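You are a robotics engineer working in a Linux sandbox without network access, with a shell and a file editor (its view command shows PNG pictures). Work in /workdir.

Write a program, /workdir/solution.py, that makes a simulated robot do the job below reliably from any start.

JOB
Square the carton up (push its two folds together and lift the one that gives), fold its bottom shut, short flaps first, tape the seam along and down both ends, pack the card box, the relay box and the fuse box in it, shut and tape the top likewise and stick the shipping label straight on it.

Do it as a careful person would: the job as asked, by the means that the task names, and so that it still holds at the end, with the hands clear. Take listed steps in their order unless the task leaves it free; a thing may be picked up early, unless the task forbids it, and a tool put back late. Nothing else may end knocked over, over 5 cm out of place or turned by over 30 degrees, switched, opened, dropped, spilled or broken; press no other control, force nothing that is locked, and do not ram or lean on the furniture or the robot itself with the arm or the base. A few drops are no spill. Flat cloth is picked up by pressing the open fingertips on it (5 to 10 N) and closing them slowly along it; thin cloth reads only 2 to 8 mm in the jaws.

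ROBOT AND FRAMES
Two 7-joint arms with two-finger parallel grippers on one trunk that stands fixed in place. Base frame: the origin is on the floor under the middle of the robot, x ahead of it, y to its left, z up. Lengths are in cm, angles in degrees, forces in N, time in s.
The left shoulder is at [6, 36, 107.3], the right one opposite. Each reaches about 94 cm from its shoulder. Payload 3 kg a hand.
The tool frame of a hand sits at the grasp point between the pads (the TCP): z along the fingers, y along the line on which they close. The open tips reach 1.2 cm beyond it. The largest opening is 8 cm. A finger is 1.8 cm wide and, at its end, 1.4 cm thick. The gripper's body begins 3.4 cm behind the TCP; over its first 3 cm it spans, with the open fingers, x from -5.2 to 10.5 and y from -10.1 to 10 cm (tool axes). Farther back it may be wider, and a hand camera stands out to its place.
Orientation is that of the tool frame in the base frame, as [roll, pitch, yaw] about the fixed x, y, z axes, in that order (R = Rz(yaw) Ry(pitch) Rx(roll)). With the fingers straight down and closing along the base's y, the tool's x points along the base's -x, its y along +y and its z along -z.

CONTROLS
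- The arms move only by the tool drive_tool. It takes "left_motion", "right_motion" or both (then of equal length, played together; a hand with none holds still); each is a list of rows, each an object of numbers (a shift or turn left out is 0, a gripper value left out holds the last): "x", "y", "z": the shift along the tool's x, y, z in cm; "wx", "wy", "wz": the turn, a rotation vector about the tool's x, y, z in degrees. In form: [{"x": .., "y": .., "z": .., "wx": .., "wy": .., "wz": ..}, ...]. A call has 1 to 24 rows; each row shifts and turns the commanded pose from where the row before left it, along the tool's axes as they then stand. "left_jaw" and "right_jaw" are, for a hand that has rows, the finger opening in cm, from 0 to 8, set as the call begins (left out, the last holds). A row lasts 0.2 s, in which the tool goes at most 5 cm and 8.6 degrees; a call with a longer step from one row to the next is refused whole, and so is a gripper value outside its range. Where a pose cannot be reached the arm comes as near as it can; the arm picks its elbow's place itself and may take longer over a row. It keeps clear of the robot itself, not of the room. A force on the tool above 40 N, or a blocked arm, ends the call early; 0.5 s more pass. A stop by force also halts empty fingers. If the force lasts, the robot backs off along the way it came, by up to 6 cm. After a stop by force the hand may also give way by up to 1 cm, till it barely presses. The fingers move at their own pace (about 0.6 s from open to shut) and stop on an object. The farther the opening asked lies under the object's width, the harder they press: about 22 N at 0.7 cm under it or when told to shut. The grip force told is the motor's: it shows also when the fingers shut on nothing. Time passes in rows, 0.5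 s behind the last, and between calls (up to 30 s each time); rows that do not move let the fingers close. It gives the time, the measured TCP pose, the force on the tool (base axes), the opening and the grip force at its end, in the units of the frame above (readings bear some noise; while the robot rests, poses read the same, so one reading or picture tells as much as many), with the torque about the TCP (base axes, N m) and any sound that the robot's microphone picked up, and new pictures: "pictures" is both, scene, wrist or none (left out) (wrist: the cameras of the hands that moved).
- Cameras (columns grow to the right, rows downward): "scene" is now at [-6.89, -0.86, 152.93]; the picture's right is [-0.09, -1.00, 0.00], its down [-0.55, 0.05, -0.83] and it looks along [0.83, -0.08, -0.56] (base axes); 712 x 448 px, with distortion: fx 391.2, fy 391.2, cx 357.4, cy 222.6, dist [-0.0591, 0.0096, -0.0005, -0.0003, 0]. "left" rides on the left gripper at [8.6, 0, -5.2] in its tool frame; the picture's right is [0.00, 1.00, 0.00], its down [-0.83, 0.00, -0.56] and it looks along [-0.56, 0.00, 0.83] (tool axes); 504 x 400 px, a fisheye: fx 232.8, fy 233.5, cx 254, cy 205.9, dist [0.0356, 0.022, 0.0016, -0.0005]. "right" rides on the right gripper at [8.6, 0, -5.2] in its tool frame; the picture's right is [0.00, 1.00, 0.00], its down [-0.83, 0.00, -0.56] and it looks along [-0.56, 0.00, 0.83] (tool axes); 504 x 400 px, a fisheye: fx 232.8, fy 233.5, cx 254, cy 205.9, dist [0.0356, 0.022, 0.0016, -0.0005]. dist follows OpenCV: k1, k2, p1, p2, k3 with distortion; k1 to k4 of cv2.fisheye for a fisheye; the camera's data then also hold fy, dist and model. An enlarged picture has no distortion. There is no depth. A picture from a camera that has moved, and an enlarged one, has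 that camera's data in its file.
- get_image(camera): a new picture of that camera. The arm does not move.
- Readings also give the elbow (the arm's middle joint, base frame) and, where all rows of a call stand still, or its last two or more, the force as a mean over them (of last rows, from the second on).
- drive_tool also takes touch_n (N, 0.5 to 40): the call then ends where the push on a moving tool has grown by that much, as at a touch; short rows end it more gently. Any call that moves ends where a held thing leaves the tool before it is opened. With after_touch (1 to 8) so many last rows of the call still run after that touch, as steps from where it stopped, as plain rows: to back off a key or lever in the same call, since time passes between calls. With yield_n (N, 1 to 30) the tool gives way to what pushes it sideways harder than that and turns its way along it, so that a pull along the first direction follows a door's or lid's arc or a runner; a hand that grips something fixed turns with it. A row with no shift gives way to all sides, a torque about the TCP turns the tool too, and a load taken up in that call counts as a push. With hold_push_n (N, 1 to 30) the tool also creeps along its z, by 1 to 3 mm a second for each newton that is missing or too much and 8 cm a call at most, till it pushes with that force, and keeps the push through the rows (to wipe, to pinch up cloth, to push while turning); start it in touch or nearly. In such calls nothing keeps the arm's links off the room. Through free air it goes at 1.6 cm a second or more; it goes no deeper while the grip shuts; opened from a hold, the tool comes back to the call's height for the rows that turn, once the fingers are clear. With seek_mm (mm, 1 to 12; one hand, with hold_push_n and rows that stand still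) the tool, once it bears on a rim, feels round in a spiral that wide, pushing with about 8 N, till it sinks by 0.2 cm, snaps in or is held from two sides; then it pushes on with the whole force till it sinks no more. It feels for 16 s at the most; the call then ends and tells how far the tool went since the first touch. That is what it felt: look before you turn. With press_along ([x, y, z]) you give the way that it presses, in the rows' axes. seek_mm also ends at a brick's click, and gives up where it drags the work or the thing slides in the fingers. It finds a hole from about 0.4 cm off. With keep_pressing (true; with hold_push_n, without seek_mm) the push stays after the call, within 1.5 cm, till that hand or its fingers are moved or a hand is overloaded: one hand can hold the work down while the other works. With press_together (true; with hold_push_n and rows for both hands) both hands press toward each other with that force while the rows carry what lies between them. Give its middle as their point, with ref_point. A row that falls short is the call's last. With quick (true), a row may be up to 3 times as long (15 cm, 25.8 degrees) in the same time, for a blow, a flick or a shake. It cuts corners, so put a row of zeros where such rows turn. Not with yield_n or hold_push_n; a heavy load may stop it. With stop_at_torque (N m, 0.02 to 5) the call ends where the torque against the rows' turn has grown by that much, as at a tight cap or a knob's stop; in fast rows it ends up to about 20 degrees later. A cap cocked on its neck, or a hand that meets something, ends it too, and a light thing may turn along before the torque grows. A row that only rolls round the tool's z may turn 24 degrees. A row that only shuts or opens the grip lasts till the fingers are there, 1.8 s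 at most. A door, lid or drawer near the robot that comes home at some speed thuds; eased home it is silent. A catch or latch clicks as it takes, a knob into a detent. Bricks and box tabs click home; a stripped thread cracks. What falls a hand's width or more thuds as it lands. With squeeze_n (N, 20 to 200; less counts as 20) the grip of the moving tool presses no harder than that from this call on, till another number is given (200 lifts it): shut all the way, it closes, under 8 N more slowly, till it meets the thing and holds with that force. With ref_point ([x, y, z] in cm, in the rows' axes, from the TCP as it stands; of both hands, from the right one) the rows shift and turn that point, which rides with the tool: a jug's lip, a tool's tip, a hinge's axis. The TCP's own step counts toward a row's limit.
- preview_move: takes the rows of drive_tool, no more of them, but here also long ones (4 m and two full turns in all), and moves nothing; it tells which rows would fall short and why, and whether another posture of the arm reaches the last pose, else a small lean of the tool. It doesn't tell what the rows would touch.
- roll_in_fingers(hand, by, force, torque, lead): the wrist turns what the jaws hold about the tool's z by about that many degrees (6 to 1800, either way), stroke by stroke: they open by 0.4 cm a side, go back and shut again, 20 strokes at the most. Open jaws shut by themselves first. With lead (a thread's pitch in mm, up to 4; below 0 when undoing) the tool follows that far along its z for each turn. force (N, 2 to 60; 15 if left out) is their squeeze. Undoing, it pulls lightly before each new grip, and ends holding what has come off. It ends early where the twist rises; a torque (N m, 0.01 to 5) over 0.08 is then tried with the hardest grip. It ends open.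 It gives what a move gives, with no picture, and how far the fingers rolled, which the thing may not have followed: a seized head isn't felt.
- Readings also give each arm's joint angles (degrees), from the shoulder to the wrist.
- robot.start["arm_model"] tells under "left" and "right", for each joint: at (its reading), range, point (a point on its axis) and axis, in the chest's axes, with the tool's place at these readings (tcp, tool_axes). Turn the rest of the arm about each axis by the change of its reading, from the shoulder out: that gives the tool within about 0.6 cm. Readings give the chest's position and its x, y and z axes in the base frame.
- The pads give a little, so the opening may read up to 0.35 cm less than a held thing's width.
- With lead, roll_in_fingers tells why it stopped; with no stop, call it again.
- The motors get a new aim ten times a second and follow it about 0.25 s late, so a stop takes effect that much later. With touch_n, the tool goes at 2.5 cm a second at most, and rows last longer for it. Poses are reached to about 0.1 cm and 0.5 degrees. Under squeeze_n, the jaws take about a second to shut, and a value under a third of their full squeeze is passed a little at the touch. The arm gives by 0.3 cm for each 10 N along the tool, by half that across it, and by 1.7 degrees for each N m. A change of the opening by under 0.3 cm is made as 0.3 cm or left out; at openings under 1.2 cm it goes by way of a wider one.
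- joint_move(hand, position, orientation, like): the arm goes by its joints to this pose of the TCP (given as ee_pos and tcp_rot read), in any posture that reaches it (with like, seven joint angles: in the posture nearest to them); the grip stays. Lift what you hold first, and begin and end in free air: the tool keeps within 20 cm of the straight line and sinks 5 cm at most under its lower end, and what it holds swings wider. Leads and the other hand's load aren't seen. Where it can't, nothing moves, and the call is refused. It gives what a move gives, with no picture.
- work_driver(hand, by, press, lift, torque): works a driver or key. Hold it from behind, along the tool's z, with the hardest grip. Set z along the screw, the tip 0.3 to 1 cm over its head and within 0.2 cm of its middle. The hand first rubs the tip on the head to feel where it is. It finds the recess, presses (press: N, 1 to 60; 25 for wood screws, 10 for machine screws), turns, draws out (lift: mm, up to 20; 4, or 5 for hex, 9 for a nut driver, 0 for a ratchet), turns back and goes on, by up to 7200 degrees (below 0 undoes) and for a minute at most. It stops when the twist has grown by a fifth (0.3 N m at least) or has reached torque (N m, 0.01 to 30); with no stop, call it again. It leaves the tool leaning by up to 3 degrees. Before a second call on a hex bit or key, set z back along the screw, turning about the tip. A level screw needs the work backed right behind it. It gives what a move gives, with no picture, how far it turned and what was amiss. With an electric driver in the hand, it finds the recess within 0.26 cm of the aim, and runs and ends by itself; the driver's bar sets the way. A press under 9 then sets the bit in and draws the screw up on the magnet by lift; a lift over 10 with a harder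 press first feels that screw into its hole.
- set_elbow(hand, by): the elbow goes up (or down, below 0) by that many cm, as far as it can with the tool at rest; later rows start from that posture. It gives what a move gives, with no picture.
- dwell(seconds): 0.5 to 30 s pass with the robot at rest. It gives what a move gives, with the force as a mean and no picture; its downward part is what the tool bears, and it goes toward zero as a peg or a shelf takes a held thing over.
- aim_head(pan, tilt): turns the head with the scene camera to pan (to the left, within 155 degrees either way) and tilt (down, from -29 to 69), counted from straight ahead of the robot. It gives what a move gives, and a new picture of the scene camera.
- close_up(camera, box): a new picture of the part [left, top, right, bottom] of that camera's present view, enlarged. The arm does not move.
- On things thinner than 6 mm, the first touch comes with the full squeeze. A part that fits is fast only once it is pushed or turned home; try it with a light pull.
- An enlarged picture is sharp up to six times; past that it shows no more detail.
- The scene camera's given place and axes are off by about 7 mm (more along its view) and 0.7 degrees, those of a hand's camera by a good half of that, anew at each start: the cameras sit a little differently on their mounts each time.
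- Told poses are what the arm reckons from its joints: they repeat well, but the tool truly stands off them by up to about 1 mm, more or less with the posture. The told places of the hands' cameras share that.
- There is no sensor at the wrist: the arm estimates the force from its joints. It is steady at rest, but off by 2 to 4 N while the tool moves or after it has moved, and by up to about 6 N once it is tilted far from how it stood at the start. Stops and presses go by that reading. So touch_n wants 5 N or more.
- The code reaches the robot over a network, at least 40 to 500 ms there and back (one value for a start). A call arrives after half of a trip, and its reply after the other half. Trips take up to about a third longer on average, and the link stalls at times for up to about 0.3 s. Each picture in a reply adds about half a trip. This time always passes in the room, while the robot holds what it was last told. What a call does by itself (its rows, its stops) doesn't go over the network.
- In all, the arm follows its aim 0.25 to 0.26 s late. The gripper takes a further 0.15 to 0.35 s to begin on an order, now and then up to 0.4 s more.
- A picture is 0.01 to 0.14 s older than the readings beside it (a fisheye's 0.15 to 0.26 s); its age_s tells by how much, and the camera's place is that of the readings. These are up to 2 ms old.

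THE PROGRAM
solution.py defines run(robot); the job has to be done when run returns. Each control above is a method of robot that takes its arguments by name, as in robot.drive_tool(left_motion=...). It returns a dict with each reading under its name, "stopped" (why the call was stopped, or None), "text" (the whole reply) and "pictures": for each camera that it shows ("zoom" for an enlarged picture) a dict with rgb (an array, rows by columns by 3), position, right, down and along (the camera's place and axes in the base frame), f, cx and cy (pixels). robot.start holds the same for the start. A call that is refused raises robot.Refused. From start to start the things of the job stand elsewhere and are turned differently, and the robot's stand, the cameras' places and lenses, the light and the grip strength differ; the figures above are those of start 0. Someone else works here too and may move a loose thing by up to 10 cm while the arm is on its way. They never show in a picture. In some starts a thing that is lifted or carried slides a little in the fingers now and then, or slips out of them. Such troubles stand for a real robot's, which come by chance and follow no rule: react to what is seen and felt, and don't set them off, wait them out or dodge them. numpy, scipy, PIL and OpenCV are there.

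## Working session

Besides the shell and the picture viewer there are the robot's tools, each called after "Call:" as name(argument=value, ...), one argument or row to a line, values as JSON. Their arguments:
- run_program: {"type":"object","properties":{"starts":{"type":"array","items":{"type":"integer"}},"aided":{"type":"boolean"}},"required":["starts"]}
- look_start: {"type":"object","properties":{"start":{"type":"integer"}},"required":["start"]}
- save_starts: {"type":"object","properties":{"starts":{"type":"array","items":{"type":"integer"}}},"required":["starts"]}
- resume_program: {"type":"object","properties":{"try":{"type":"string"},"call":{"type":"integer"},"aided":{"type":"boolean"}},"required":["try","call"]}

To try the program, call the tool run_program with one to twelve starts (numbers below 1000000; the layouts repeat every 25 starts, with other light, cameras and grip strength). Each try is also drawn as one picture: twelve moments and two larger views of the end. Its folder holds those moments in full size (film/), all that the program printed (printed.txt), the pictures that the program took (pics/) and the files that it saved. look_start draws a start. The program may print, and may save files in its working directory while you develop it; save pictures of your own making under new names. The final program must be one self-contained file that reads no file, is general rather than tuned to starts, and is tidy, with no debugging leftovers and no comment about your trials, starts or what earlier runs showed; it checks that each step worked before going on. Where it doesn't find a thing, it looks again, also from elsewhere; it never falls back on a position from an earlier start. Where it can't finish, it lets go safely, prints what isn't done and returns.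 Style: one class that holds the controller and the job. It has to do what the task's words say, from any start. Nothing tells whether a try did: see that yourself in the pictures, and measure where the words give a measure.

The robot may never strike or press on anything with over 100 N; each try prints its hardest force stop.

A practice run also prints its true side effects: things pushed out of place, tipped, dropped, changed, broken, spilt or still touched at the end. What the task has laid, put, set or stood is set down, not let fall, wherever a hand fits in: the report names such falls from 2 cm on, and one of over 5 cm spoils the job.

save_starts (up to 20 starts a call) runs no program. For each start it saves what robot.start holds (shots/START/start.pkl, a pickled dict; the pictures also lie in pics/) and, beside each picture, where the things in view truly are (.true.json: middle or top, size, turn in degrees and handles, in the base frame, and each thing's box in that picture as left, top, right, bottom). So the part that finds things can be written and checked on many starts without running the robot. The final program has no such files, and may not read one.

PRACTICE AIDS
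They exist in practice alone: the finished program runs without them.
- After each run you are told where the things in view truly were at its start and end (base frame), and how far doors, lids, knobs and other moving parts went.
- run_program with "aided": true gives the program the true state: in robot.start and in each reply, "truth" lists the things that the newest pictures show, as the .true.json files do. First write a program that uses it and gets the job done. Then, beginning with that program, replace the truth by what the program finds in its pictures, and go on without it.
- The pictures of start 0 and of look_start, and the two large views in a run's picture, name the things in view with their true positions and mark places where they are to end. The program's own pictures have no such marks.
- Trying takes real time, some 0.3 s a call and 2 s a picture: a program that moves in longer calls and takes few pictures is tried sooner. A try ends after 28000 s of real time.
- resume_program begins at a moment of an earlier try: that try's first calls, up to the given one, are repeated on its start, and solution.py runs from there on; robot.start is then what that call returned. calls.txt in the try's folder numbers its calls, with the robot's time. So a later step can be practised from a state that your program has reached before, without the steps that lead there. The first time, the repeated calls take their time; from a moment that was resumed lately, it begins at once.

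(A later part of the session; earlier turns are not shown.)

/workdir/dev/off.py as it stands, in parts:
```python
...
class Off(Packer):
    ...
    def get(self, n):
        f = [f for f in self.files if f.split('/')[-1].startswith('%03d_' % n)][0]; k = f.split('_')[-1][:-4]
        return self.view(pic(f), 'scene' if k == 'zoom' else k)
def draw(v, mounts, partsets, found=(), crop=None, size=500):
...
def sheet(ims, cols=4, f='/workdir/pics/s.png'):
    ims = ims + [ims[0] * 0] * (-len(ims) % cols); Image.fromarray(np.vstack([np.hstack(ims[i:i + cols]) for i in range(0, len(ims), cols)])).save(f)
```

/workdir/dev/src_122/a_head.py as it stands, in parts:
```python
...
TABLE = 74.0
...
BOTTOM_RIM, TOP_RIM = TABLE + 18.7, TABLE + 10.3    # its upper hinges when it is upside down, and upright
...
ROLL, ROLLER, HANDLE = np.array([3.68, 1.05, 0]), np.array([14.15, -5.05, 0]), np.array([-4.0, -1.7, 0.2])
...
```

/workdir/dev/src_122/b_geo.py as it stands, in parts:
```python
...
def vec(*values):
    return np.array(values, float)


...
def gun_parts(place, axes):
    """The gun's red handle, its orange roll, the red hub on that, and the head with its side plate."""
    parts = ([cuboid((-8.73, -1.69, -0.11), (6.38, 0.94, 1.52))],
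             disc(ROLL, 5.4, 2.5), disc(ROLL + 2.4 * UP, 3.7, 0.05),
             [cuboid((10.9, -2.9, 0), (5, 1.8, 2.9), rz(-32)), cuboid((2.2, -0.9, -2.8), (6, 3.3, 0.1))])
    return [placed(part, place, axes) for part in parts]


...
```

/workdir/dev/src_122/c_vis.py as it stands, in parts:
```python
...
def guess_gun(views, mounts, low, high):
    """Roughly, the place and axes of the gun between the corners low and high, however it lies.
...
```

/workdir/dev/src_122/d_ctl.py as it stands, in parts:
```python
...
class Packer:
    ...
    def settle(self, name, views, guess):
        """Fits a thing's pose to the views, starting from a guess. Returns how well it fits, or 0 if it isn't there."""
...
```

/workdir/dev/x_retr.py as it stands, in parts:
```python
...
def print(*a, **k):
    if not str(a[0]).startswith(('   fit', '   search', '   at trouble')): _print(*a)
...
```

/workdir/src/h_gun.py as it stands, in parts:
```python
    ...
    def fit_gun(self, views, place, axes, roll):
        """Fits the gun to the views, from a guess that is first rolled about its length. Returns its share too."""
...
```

```bash
cd /workdir && cat src/c_vis.py; cat dev/hook.py
```

```text
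# ---------------------------------------------------------------- vision

def ramp(x, low, high):
    return np.clip((x - low) / (high - low), 0, 1)


def likeness(rgb, colour):
    """How much each pixel has the named colour, from 0 to 1. The table's grey is (1, 1, 1) in rgb."""
    r, g, b = np.moveaxis(rgb, -1, 0)
    light, warm, red = (r + g + b) / 3, (r - b) / (r + b + 0.15), (r - g) / (r + g + 0.15)
    if colour == 'brown':
        return ramp(warm, 0.02, 0.21)
    if colour == 'black':
        return ramp(np.log(b + 0.01), 0, -1.0) * np.maximum(ramp(red, 0.09, 0.06), ramp(r, 0.5, 0.4))
    if colour == 'white':
        return ramp(light, 1.0, 1.8)
    if colour == 'yellow':
        return ramp(warm - 2.2 * np.maximum(red, 0), 0.02, 0.3)
    if colour == 'orange':
        return ramp(red, 0.02, 0.17)
    if colour == 'deep orange':
        return ramp(red + warm, 0.35, 0.48)
    return ramp(red - 0.4 * np.maximum(warm, 0), 0.02, 0.2)


def eye_of(view, mounts):
    """The camera's place and axes, corrected by what is known of its mounting error."""
    error = mounts[view['camera']]
    return view['position'] + view['axes'] @ error[:3], turned(view['axes'], error[3:])


def pixels(view, mounts, points):
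    eye, axes = eye_of(view, mounts)
    x, y, z = np.moveaxis((points - eye) @ axes, -1, 0)
    k = view.get('dist')
    if view.get('model') == 'fisheye':
        r = np.hypot(x, y) + 1e-9
        t = np.arctan2(r, z)
        gain = t * (1 + k[0] * t ** 2 + k[1] * t ** 4 + k[2] * t ** 6 + k[3] * t ** 8) / r
        a, b = x * gain, y * gain
    else:
        a, b = x / np.maximum(z, 1e-3), y / np.maximum(z, 1e-3)
        if k is not None:
            r2 = np.minimum(a * a + b * b, 3)
            gain = 1 + k[0] * r2 + k[1] * r2 ** 2 + k[4] * r2 ** 3
            a, b = (a * gain + 2 * k[2] * a * b + k[3] * (r2 + 2 * a * a),
                    b * gain + 2 * k[3] * a * b + k[2] * (r2 + 2 * b * b))
    return view['f'] * a + view['cx'], view.get('fy', view['f']) * b + view['cy']


def colours_at(view, mounts, points):
    """The picture's colours at a two-dimensional array of points; NaN where it doesn't show them."""
    u, v = (np.float32(np.clip(c, -9, 9999)) for c in pixels(view, mounts, points))
    return cv2.remap(view['image'], u, v, cv2.INTER_LINEAR, borderValue=(np.nan,) * 3)


def floor_plan(corner, counts, step):
    x, y = np.indices(counts) * step
    return np.dstack([corner[0] + x, corner[1] + y, x * 0 + TABLE])


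def table_grey(view, mounts, cast=None):
    """The table's colour in a picture; cast is that colour in an earlier one of the same camera."""
    rgb = colours_at(view, mounts, floor_plan((57, -80), (57, 154), 0.7)).reshape(-1, 3)
    rgb = rgb[rgb.sum(1) > 120]
    grey, slack = (np.ones(3), 0.16) if cast is None else (cast, 0.07)
    for _ in range(4):
        r, g, b = (rgb / grey).T
        near = abs(r - b) < slack * (r + b)
        if slack < 0.1:
            near &= abs(np.log(g + 1e-3)) < 0.45
        if near.sum() < 30:
            break
        grey, slack = np.median(rgb[near], 0), 0.07
    return grey


def search(view, mounts, shapes, zone, yaws, hidden=()):
    """Roughly, the pose (x, y, yaw) within zone at which the outlines of shapes(pose) best hold their colours."""
    eye, step, rim = eye_of(view, mounts)[0], 0.4, 3
    pose, score = vec(np.mean(zone[0]), np.mean(zone[1]), 0), -1
    cube = np.array([(*corner, 1) for corner in itertools.product((-1, 1), repeat=3)]).T
    for _ in range(3):
        matches = 0
        for i, (_, colour) in enumerate(shapes(pose)):
            rays = np.array([np.moveaxis(shapes(vec(*pose[:2], yaw))[i][0] @ cube, 1, 2) for yaw in yaws]) - eye
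            shadows = (eye + rays * (TABLE - eye[2]) / rays[..., 2:])[..., :2] - pose[:2]
            low = shadows.min((0, 1, 2)) - (rim + 1) * step
            size = np.int32((shadows.max((0, 1, 2)) - low) / step) + rim + 2
            plan = floor_plan(np.array(zone)[:, 0] + low, np.int32(np.ptp(zone, axis=1) / step) + size, step)
            seen = np.float32(np.nan_to_num(likeness(colours_at(view, mounts, plan), colour), nan=0.1))
            seen[pierced(hidden, eye, plan.reshape(-1, 3)).reshape(seen.shape)] = 0.1
            patterns = []
            for shadow in np.int32((shadows - low)[..., ::-1] / step * 16):
                inside = np.zeros(size, np.uint8)
                for corners in shadow:
                    cv2.fillConvexPoly(inside, cv2.convexHull(corners), 1, shift=4)
                ring = cv2.dilate(inside, np.ones((3, 3), np.uint8), iterations=rim) - inside
                patterns.append(np.float32(inside / inside.sum() - ring / ring.sum()))
            matches = matches + np.array([cv2.matchTemplate(seen, p, cv2.TM_CCORR) for p in patterns])
        turn, row, column = np.unravel_index(matches.argmax(), matches.shape)
        pose, score = vec(zone[0][0] + row * step, zone[1][0] + column * step, yaws[turn]), matches.max() / (i + 1)
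    return pose, score


def outline(view, mounts, parts, colour, reach, hidden=()):
    """Looks for the colour's edge within reach of the parts' outline.

    Returns the outline's points where it is found (as cuboid number and place), the normals
    of the planes of sight through the edge in the camera's axes, and how many points were tried.
    """
    eye, axes = eye_of(view, mounts)
    number, place, axis = edge_points(parts, 0.5)
    points, tangent = points_of(parts, number, place), parts[number, :, axis]
    normal = unit(np.cross(tangent, points - eye))
    ahead, behind = (pierced(parts, eye, points + side * 0.01 * normal) for side in (1, -1))
    normal[ahead] *= -1
    keep = (ahead != behind) & ~pierced(parts, eye, points + 0.8 * normal) & ~pierced(hidden, eye, points)
    number, place, points, tangent, normal = (a[keep] for a in (number, place, points, tangent, normal))
    if not keep.any():
        return number, place, normal, 0
    pixel = np.linalg.norm(points - eye, axis=1).mean() / view['f']
    step, flank = max(pixel / 2, reach / 16), 6
    count = int(reach / step) + 2
    offsets = step * (np.arange(2 * (count + flank)) - count - flank + 0.5)
    profile = likeness(colours_at(view, mounts, points[:, None] + normal[:, None] * offsets[:, None]), colour)
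    shown = np.isfinite(profile).all(1)
    total = np.pad(np.cumsum(np.nan_to_num(profile), 1), ((0, 0), (1, 0)))
    drop = (2 * total[:, flank:-flank] - total[:, :-2 * flank] - total[:, 2 * flank:]) / flank
    best = drop.argmax(1)
    a, b, c = (drop[np.arange(len(best)), np.clip(best + i, 0, 2 * count)] for i in (-1, 0, 1))
    found = shown & (b > 0.2) & (best > 0) & (best < 2 * count)
    offset = step * (best - count + 0.5 * (a - c) / np.minimum(a - 2 * b + c, -1e-6))
    planes = unit(np.cross(tangent, points + normal * offset[:, None] - eye)) @ axes
    return number[found], place[found], planes[found], shown.sum()


def refine(views, mounts, shapes, start, slack, reaches, hidden=()):
    """Fits numbers to the outlines in the views.

    shapes(numbers) gives a list of (parts, colour); mounts may be a function of the numbers too.
    slack is how far each number may be from its start. Returns the numbers and the share of the
    outline that agrees with the pictures.
    """
    mounts_of = mounts if callable(mounts) else lambda _: mounts
    start, slack = np.array(start, float), np.array(slack, float)
    numbers, share = start, 0.0
    for reach in reaches:
        edges = [(view, i, outline(view, mounts_of(numbers), parts, colour, reach, hidden))
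                 for view in views for i, (parts, colour) in enumerate(shapes(numbers))]

        def misses(trial):
            models, rows = shapes(trial), []
            for view, i, (number, place, planes, _) in edges:
                eye, axes = eye_of(view, mounts_of(trial))
                rows.append(((points_of(models[i][0], number, place) - eye) @ axes * planes).sum(1))
            return np.concatenate(rows)

        def costs(trial):
            miss = misses(trial) / (0.25 * reach)
            return np.concatenate([0.5 * np.sign(miss) * np.sqrt(np.log1p(miss ** 2)), (trial - start) / slack])

        numbers = least_squares(costs, numbers, x_scale=slack, max_nfev=12, ftol=1e-3).x
        share = (abs(misses(numbers)) < 0.25).sum() / max(sum(edge[2][3] for edge in edges), 30)
    return numbers, share


def guess_gun(views, mounts, low, high):
    """Roughly, the place and axes of the gun between the corners low and high, however it lies.

    Random poses are rated by the colours that the views show at the handle, the hub and the roll.
    Brown counts little against a pose, since the carton may hide a part.
    """
    def colours(view, points, red):
        rgb = colours_at(view, mounts, points)
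        right = np.where(red, likeness(rgb, 'red'), likeness(rgb, 'deep orange') - likeness(rgb, 'red'))
        return np.nan_to_num(np.maximum(right, 0.4 * likeness(rgb, 'brown')) - 0.5)

    ring, middle = np.array([rz(a)[:, 0] for a in range(0, 360, 40)]), vec(-8.7, -1.7, 0)
    marks = np.vstack([middle + np.outer(range(-6, 7), (1, 0, 0)), ROLL + 2.5 * (ring + UP),
                       ROLL + 4.5 * ring + 2.5 * UP, ROLL + 5.2 * ring + UP, ROLL + 5.2 * ring - UP]) - middle
    normals = np.vstack([np.zeros((13, 3)), np.tile(UP, (18, 1)), ring, ring])
    random, count = np.random.default_rng(), 20000
    cloud = random.uniform(low, high, (500, 500, 3))
    reds = cloud.reshape(-1, 3)[np.argsort(-sum(colours(view, cloud, True) for view in views), None)[:400]]
    angles = random.uniform((-180, -60, -180), (180, 60, 180), (count, 3))
    angles[::2, 0] = random.choice((0, 180, 90, -90), count // 2)      # half of the poses are on a side or an edge
    angles[angles[:, 0] % 180 == 0, 1] = 0
    turns = Rotation.from_euler('xyz', angles, degrees=True)
    places = random.choice(reds, count) - turns.apply(random.choice(marks[:22], count))
    for spread in (2, 1.2, 0.7, 0.4, 0):
        axes = turns.as_matrix()
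        points = places[:, None] + marks @ np.swapaxes(axes, 1, 2)
        score = sum((colours(view, points, np.arange(len(marks)) < 22)
                     * (((view['position'] - places)[:, None] @ axes)[:, 0] @ normals.T >= 0)).sum(1) for view in views)
        height = points[..., 2].min(1) - TABLE
        score -= 100 * (height < -0.5 - spread) + 6 * (height > 1.5 + spread)
        best = random.choice(np.argsort(-score)[:1 + int(30 * spread)], count)
        places = places[best] + random.normal(0, spread / 2, (count, 3))
        turns = turns[best] * Rotation.from_rotvec(random.normal(0, spread, (count, 3)) * (25, 5, 5), degrees=True)
    return places[0] - turns[0].apply(middle), turns[0].as_matrix()


# ================= dev hook
AT = {}
import copy, pickle, base64, zlib, time, traceback, sys
np.set_printoptions(precision=2, suppress=True, linewidth=200)
_refine, _search = refine, search
say = print; OUT = None
def print(*a, **k):
    global OUT
    OUT = OUT or open('dev.txt', 'w'); say(*a, file=OUT, flush=True)
    if EXP is not None or LOUD or str(a[0]).startswith(('FAILED', 'Not done', 'Trouble', 'The ', 'SLID', 'WHERE', 'DRIFT')): say(*a)
LOUD = False; WATCH = False
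def refine(views, *a, **k):
    r = _refine(views, *a, **k); f = sys._getframe(1)
    print('   fit', f.f_locals.get('name', f.f_code.co_name), '+'.join(v['camera'][0] for v in views), r[0][-4:] if len(r[0]) > 8 else r[0].round(1), '%.2f' % r[1], DEV.err(f.f_locals.get('name'), r[0]))
    mounts = a[0](r[0]) if callable(a[0]) else a[0]; hidden = a[5] if len(a) > 5 else ()
    for j, v in enumerate(views):
        im = np.ascontiguousarray(v['rgb'][..., ::-1])
        for parts, colour in a[1](r[0]):
            eye, axes = eye_of(v, mounts); number, place, axis = edge_points(parts, 0.5); pts = points_of(parts, number, place)
            nrm = unit(np.cross(parts[number, :, axis], pts - eye)); A, B = (pierced(parts, eye, pts + sd * 0.01 * nrm) for sd in (1, -1))
            for P, col in ((pts[A != B], (0, 0, 255)), (points_of(parts, *outline(v, mounts, parts, colour, 0.3, hidden)[:2]), (0, 255, 0))):
                for u, w in zip(*pixels(v, mounts, P)): cv2.circle(im, (int(np.clip(u, -9, 9999)), int(np.clip(w, -9, 9999))), 1, col, -1)
        cv2.imwrite('fit%03d_%d.jpg' % (DEV.calls, j), im)
    return r
def search(*a, **k):
    r = _search(*a, **k); print('   search', r[0], '%.2f' % r[1]); return r
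class Dev(Packer):
    calls = 0; T = {}
    held = {}
    def moment(self, hand): return vec(*self.reading[hand + '_moment'])
    def let_go(self):
        e = sys.exc_info()[2] or None
        self.call('get_image', camera='scene'); print('   at trouble', self.flaps()); super().let_go()
    def watch(self, r):
        for h in HANDS:
            if not self.holds(h): self.held.pop(h, None); continue
            p, R = self.pose(h)
            for t in r.get('truth') or []:
                if t['name'] in (*BOXES, 'red tape gun') and np.linalg.norm(vec(*t['centre']) - p) < (10 if 'gun' in t['name'] else 5.5):
                    rel = (vec(*t['centre']) - p) @ R; old = self.held.setdefault(h, rel)
                    if np.linalg.norm(rel - old) > 0.45: print('   slid #%d' % self.calls, t['name'], (rel - old).round(1), [f.name + str(f.lineno) for f in traceback.extract_stack()[-6:-3]]); self.held[h] = rel
    def call(self, control, **a):
        if WATCH and control == 'drive_tool' and (any(self.holds(h) for h in HANDS) or a.get('squeeze_n') == 20) and sys._getframe(2).f_code.co_name != 'press': a['pictures'] = 'scene'
        try: r = super().call(control, **a)
        except self.robot.Refused as e:
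            print('REFUSED', control, e); raise
        self.calls += 1; AT[self.calls] = copy.deepcopy({k: self.__dict__[k] for k in self.__dict__ if k not in ('robot', 'reading', 'head', 'heard')})
        if control == 'joint_move': AT[self.calls]['aim'][a['hand']] = self.pose(a['hand'])
        for t in r.get('truth') or []: self.T[t['name']] = t
        if control == 'drive_tool': self.watch(r)
        f = sys._getframe(1); chain = []
        while f:
            if f.f_locals.get('self') is self and f.f_code.co_name not in ('move', 'together', 'work', 'call', '<lambda>', '<genexpr>'): chain.append('%s:%d' % (f.f_code.co_name, f.f_lineno))
            f = f.f_back
        lines = [l[:230] for l in r['text'].split('\n') if any(k in l for k in ('out of reach', 'leant', 'heard', 'would meet', 'stopped in', 'left the'))]
        if control in ('drive_tool', 'joint_move'):
            hs = [h for h in HANDS if h + '_motion' in a or a.get('hand') == h]
            LOG.write('%d %s %s %s\n' % (self.calls, control[0], '<'.join(chain[:3]), ' | '.join('%s %s F%s M%s w%.2f q%s' % (h[0], self.pose(h)[0].round(1), self.force(h).round(0), r[h + '_moment'], self.opening(h), np.round(r[h + '_joint angles']).astype(int)) for h in hs)) + ''.join('      > %s\n' % l for l in lines)); LOG.flush()
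        if r['stopped'] or any('heard' not in l for l in lines): print('  #%d' % self.calls, '<'.join(chain[:2]), r['stopped'] and r['stopped'][:110] or lines)
        return r
    def err(self, name, p):
        t = self.T.get({'gun': 'red tape gun', 'label': 'shipping label'}.get(name, name))
        if not t or len(p) not in (3, 8): return ''
        p = p[:3]
        c, yaw = vec(*t['centre']), t['yaw'] + 90 * (name == 'label')
        if name == 'carton':
            if not self.rim: yaw += 90
            else:
                c = c + 8.67 * min((rz(yaw + 90)[:, 0], rz(yaw - 90)[:, 0]), key=lambda d: np.hypot(*(c + 8.67 * d - p)[:2]))
        return 'err %s' % vec(*(p - c)[:2], wrap(p[2] - yaw, 180)).round(1)
    def show(self, tag='', cam='scene'):
        self.T.clear(); self.call('get_image', camera=cam); t = self.T.get('carton', {})
        print(tag, ' | '.join('%s F%s' % (self.pose(h)[0].round(1), self.force(h).round(0)) for h in HANDS), self.flaps(), t.get('centre'), t.get('yaw'))
    def flaps(self):
        return ' '.join('%s=%.0f' % (''.join(w[0] for w in n.split()[1:3]), t['now']) for n, t in sorted(self.T.items(), key=lambda i: i[0].split()[-2:]) if 'now' in t)
    def work(self):
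        first = 0
        if STATE:
            state = pickle.loads(zlib.decompress(base64.b64decode(STATE))); first = state.pop('stage')
            if 'form' in state:
                f = state.pop('form'); state['rim'], state['angles'] = (None, vec(f[1], 0, 0, 0, 0)) if len(f) == 2 else (f[1], vec(90, *f[2]))
            self.__dict__.update(state); self.things = dict(self.things)
        for i, (what, step) in list(enumerate(self.steps()))[first:LAST] if EXP is None else [(first, ('exp', lambda: EXP(self)))]:
            t0 = time.time()
            def traced(step=step):
                try: step()
                except RuntimeError as e:
                    print('   raised #%d' % self.calls, [(f.name, f.lineno) for f in traceback.extract_tb(e.__traceback__)][-5:]); raise
            try:
                if EXP is not None: step()
                elif not self.perform(traced): raise RuntimeError('given up')
            except Exception as e:
                print('FAILED', what, repr(e)[:200], [(f.name, f.lineno) for f in traceback.extract_tb(e.__traceback__)][-4:]); self.call('get_image', camera='scene'); print(self.flaps()); return
            print('== %d %s: call %d t %.0f real %.0f' % (i, what, self.calls, self.reading.get('clock', 0), time.time() - t0), self.flaps())
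            self.done = i + 1; state = {k: v for k, v in self.__dict__.items() if k not in ('robot', 'reading')}
            state.update(stage=i + 1, head={k: (v[..., :0] if k == 'rgb' else v) for k, v in self.head.items() if k != 'image'})
            pickle.dump(state, open('state%d.pkl' % (i + 1), 'wb'))
def run(robot):
    global DEV, LOG
    LOG = open('log.txt', 'w'); DEV = Dev(robot); DEV.work(); say('end at stage', DEV.__dict__.get('done'))
    pickle.dump((AT, {k: (v[..., :0] if k == 'rgb' else v) for k, v in DEV.head.items() if k != 'image'}), open('at.pkl', 'wb'))
EXP = None
_likeness = likeness
def likeness(rgb, colour):
    r = _likeness(rgb, colour); f = sys._getframe(1)
    if f.f_code.co_name == 'expect': print('   flap', f.f_locals['there'], r.size, '%.2f' % np.nanmean(r))
    return r
def _gun(self):
    self.T.clear(); self.call('get_image', camera='scene'); t = self.T.get('red tape gun')
    p, R = self.pose(RIGHT); G = R @ (ry(-19.7) @ DOWN).T
    if t: print('   gun centre off', (vec(*t['centre']) - p) @ G + HANDLE, 'handle', (vec(*t['handles'][0]) - p) @ G + HANDLE - (-9.35, -1.68, 0))
Dev.gun = _gun
def lab(self, s):
    self.T.clear(); self.call('get_image', camera='scene'); t = self.T.get('shipping label', {})
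    c = self.things['carton']; p = vec(*t.get('centre', (0, 0, 0))); loc = (p - (*c[:2], 0)) @ rz(c[2])
    print(s, loc.round(1), 'yaw', round(wrap(t.get('yaw', 0) + 90 - c[2], 180), 1), 'tilt', t.get('tilt'), t.get('foot_top_z'), self.force(LEFT).round(0), self.force(RIGHT).round(0), self.opening(LEFT), self.heard); self.heard = ''
    if t: self.zoom([p + (8, 8, 3), p - (8, 8, 3), p + (8, -8, 0), p + (-8, 8, 0)])
def _where(self, tag=''):
    heard = self.heard
    self.call('get_image', camera='scene'); t = self.T.get('red tape gun')
    if not t: return
    ce, ha = vec(*t['centre']), vec(*t['handles'][0]); p, R = self.pose(RIGHT); G = R @ HOLD.T
    u = ce - ha - G[:, 1] * ((ce - ha) @ G[:, 1]); roller = ce + unit(u) * 14.15 - 5.05 * G[:, 1]
    w = 'bottom' if self.rim == BOTTOM_RIM else 'top'
    a, b = (vec(*self.T['carton %s %s flap' % (k, w)]['centre']) for k in ('front', 'back'))
    yaw = wrap(self.T['carton']['yaw'], 180)
    print('WHERE', tag, 'roller', ((roller - (a + b) / 2) @ rz(yaw)).round(2), 'true drift %.2f' % -((roller - p) @ G[:, 2] + 0.2), self.force(RIGHT).round(1), heard.count('rip'), 'snap' in heard); self.heard = heard
Dev.where = _where
```

```bash
cd /workdir && cat > dev/t22.py <<'E'
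exec(open('/workdir/dev/off.py').read())
out={}
ims=[]
for run,cz,ns,rim in (('123_start108',473,(474,477,480,483),BOTTOM_RIM),('123_start111',243,(244,248,251,254),BOTTOM_RIM),('123_start111',276,(277,280,283,286),BOTTOM_RIM)):
    o=Off(run); o.rim=rim; o.angles=vec(90,45,90,45,90)
    o.things={}
    # other things from the last wide zoom
    v=o.get(cz)
    best=max(((o.settle('carton',[v],vec(68,y,-7)),o.things.get('carton')) for y in (-20,-17,-15,-13,-11)),key=lambda r:r[0]); o.things['carton']=best[1]
    print(run,'front',o.front,'carton',best)
    views=[o.get(n) for n in ns]
    low, high = vec(o.front - 3, -88, TABLE), vec(100, -10, TABLE + 26)
    g=guess_gun(views,o.mounts,low,high)
    fits=[o.fit_gun(views,*g,r) for r in (0,35,-35)]
    p,A,s=max(fits,key=lambda f:f[2])
    print(p,Rotation.from_matrix(A).as_euler('xyz',degrees=True),s); print(A)
    print('roller',p+A@ROLLER,'roll',p+A@ROLL,'handle',p+A@HANDLE,'end',p+A@vec(-15,-1.7,0))
    out[run,cz]=(p,A,o.things['carton'])
    ims+=[draw(v,o.mounts,gun_parts(p,A),size=375) for v in views]
sheet(ims); pickle.dump(out,open('/workdir/dev/lean.pkl','wb'))
E
python3 dev/t22.py; grep -n "def hands_beside" -A14 src/f_erect.py; cat src/e_box.py
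```

```text
123_start108 front 54.9 carton (np.float64(0.8082191780821918), array([ 67.54, -15.38, -10.36]))
[ 98.67 -26.48  81.75] [-90.88  25.19 140.27] 0.900497512437811
[[-0.7   0.34 -0.63]
 [ 0.58 -0.26 -0.77]
 [-0.43 -0.9  -0.01]]
roller [ 87.12 -16.98  80.29] roll [ 96.46 -24.62  79.23] handle [100.75 -28.5   84.99] end [108.53 -34.71  89.67]
123_start111 front 54.9 carton (np.float64(0.7658227848101266), array([ 66.79, -20.55,  -8.87]))
[ 98.44 -21.36  82.36] [-88.85  31.1  179.85] 0.9057971014492754
[[-0.86  0.52 -0.01]
 [ 0.   -0.02 -1.  ]
 [-0.52 -0.86  0.02]]
roller [ 83.72 -21.22  79.37] roll [ 95.83 -21.37  79.56] handle [100.99 -21.53  85.88] end [110.41 -21.36  91.56]
123_start111 front 54.9 carton (np.float64(0.8413793103448276), array([ 68.07, -11.72,  -8.77]))
[ 98.66 -21.26  82.12] [-90.02  32.26 179.4 ] 0.9565217391304348
[[-0.85  0.53 -0.01]
 [ 0.01 -0.01 -1.  ]
 [-0.53 -0.85 -0.  ]]
roller [ 84.   -21.11  78.84] roll [ 96.11 -21.23  79.27] handle [101.13 -21.49  85.7 ] end [110.44 -21.38  91.57]
91:    def hands_beside(self, pose, jaws, margin):
92-        """Brings both hands to pose(hand, inward) in the carton's frame, a little short of its walls."""
93-        def above(hand):
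94-            place, axes = raised(pose(hand, -margin - 1), 16)
95-            half_way = [(place, ry(-90) @ axes)] if axes[2, 0] > 0.5 else []    # the way round that the wrist can go
96-            return half_way + [(place, axes), raised(pose(hand, -margin), 6)]
97-
98-        for _ in range(4):
99-            carton = self.things['carton']
100-            for hand in HANDS:
101-                self.reach(hand, self.aloft(hand, (within(carton, pose(hand, -9))[0], leaning(hand, 0))), jaws)
102-            if self.stayed('carton', *HANDS):
103-                carton = self.things['carton']
104-                self.together(above, frame=carton)
105-                if self.together(lambda hand: [pose(hand, -margin)], frame=carton, step=1, touch=10):

    # ------------------------------------------------------------ handling the boxes

    def room(self, poses, opening, *but):
        """The least gap between a hand in these poses and the things."""
        others = self.bulk(*but)
        return min(gap(hand_parts(pose, opening), others) for pose in poses)

    def free_opening(self, hand, name, pose, grasp, room):
        """The widest opening with which the hand has room for this grasp of the box at pose, or None."""
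        target, width = within(pose, grasp), self.size(name)[1]
        if reachable(hand, target) and reachable(hand, raised(target, 11)):
            for opening in (8, width + 2, width + 0.9):
                if (self.room([raised(target, z) for z in (0, 3, 6)], opening, name) >= room
                        and gap(hand_parts(target, opening), self.solid(name, pose)) > 0.3):
                    return opening
        return None

    def free_spots(self, name, wanted):
        """Wanted places for a box that leave room for the fingers, from the handiest on."""
        now, others, size = self.things[name], self.bulk(name), self.size(name)
        spots = [vec(x, y, now[2] + wrap(yaw - now[2], 180)) for x in np.arange(self.front + 3, 90, 1.5)
                 for y in np.arange(self.left_edge - 3, -12, -1.5) for yaw in (0, 45, 90, 135)]
        spots = [spot for spot in spots if (abs(spot - now) > (1, 1, 10)).any()]
        for spot in sorted(spots, key=lambda s: np.hypot(*(s - now)[:2]) + abs(s[2] - now[2]) / 30 + max(s[0] - 70, 0)):
            x, y, _ = abs(rz(spot[2])) @ size / 2
            if spot[0] - x > self.front - 1 and spot[1] + y < self.left_edge:
                free = gap(on_table([cuboid(UP, size / 2 + (0, 1.5, 0))], spot), others) > 1.2
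                if free and all(wanted(name, spot + (error, error, 0)) for error in (-0.5, 0.5)):
                    yield spot

    def route(self, name, grasp, spot, heights):
        """The poses that take a box to the spot at the lowest of the heights at which it gets by, or None."""
        now, others = self.things[name], self.bulk(name)
        stations = np.linspace(now, spot, int(np.hypot(*(spot - now)[:2]) / 2 + abs(spot[2] - now[2]) / 15) + 2)
        for height in heights:
            way = [raised(within(station, grasp), height) for station in stations]
            boxes = [placed(self.solid(name, station), height * UP, np.eye(3)) for station in stations[1:]]
            if min(gap(box, others) for box in boxes) > 0.7 and self.room(way[1:], self.size(name)[1], name) > 0.4:
                return way
        return None

    def plan_shift(self, names, wanted, lifted=True):
        """The easiest way to carry, or else drag, one of the boxes to a spot where it is wanted, or None."""
        spots = {name: list(itertools.islice(self.free_spots(name, wanted), 150 if lifted else 25)) for name in names}
        for room, hand, name in itertools.product((0.8, 0.2), HANDS, names):
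            now = self.things[name]
            for grasp in box_grasps(self.size(name), lifted):
                opening = self.free_opening(hand, name, now, grasp, room)
                for spot in spots[name] if opening else ():
                    twist = wrist_angle(hand, within(spot, grasp)) - wrist_angle(hand, within(now, grasp))
                    if abs(twist) < 150 and self.free_opening(hand, name, spot, grasp, 0.6):
                        heights = (1.5, 4.6, 9, 20) if lifted else (0.3,)
                        if self.route(name, grasp, spot, heights):
                            return hand, name, grasp, opening, spot, heights
        return None

    def plan_unblocking(self, name):
        """A move that frees a box which can't be lifted where it lies: of a neighbour, or a drag of the box itself."""
        def apart(other, pose):
            return gap(self.solid(other, pose), self.solid(name, self.things[name])) > 5

        def handy(_, pose):
            plain = itertools.islice(box_grasps(self.size(name), True), 2)
            return any(self.free_opening(LEFT, name, pose, grasp, 1) for grasp in plain)

        near = [other for other in BOXES
                if other != name and other in self.things and not apart(other, self.things[other])]
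        return (self.plan_shift(near, lambda other, pose: apart(other, pose) and self.out_of_the_way(other, pose))
                or self.plan_shift([name], handy, lifted=False))

    def take(self, hand, name, grasp, opening):
        """Closes the hand on a box. Returns False, with the hand clear, if the box has been moved."""
        self.reach(hand, raised(within(self.things[name], grasp), 6.5), opening)
        if not self.stayed(name, hand):
            return False
        target, width = within(self.things[name], grasp), self.size(name)[1]
        if self.move({hand: [raised(target, 4), target]}, step=1, touch=8):
            if self.clasp(hand, name, width, 20, 0.5 + 6 * abs(grasp[1][0, 1])):
                return True
            self.grip(hand, opening)
        self.lift(hand, 11)
        self.find(name)
        self.load = None
        return False

    def carry(self, hand, name, grasp, spot, heights):
        """Takes the held box to the spot and sets it down."""
        way = self.route(name, grasp, spot, heights) or [self.aim[hand]]
        self.move({hand: way + [raised(within(spot, grasp), heights[0])]}, step=2.5)
        self.move({hand: [raised(within(spot, grasp), -0.1)]}, step=0.8, touch=8)
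        self.things[name] = spot
        self.release(hand, 1.1)
        self.lift(hand, 11, step=2.5)

    def shift(self, names, wanted):
        """Moves those of the boxes that aren't where they are wanted(name, pose)."""
        for _ in range(3 * len(names) + 3):
            astray = [name for name in names if not wanted(name, self.things[name])]
            if not astray:
                return
            plan = self.plan_shift(astray, wanted) or next(filter(None, map(self.plan_unblocking, astray)), None)
            if not plan:
                raise RuntimeError(f'there is no way to move the {astray[0]}')
            hand, name, grasp, opening, spot, heights = plan
            self.park(RIGHT if hand == LEFT else LEFT)
            if self.take(hand, name, grasp, opening):
                self.carry(hand, name, grasp, spot, heights)
                self.stayed(name, hand)
        raise RuntimeError('a box does not stay where it is needed')
```

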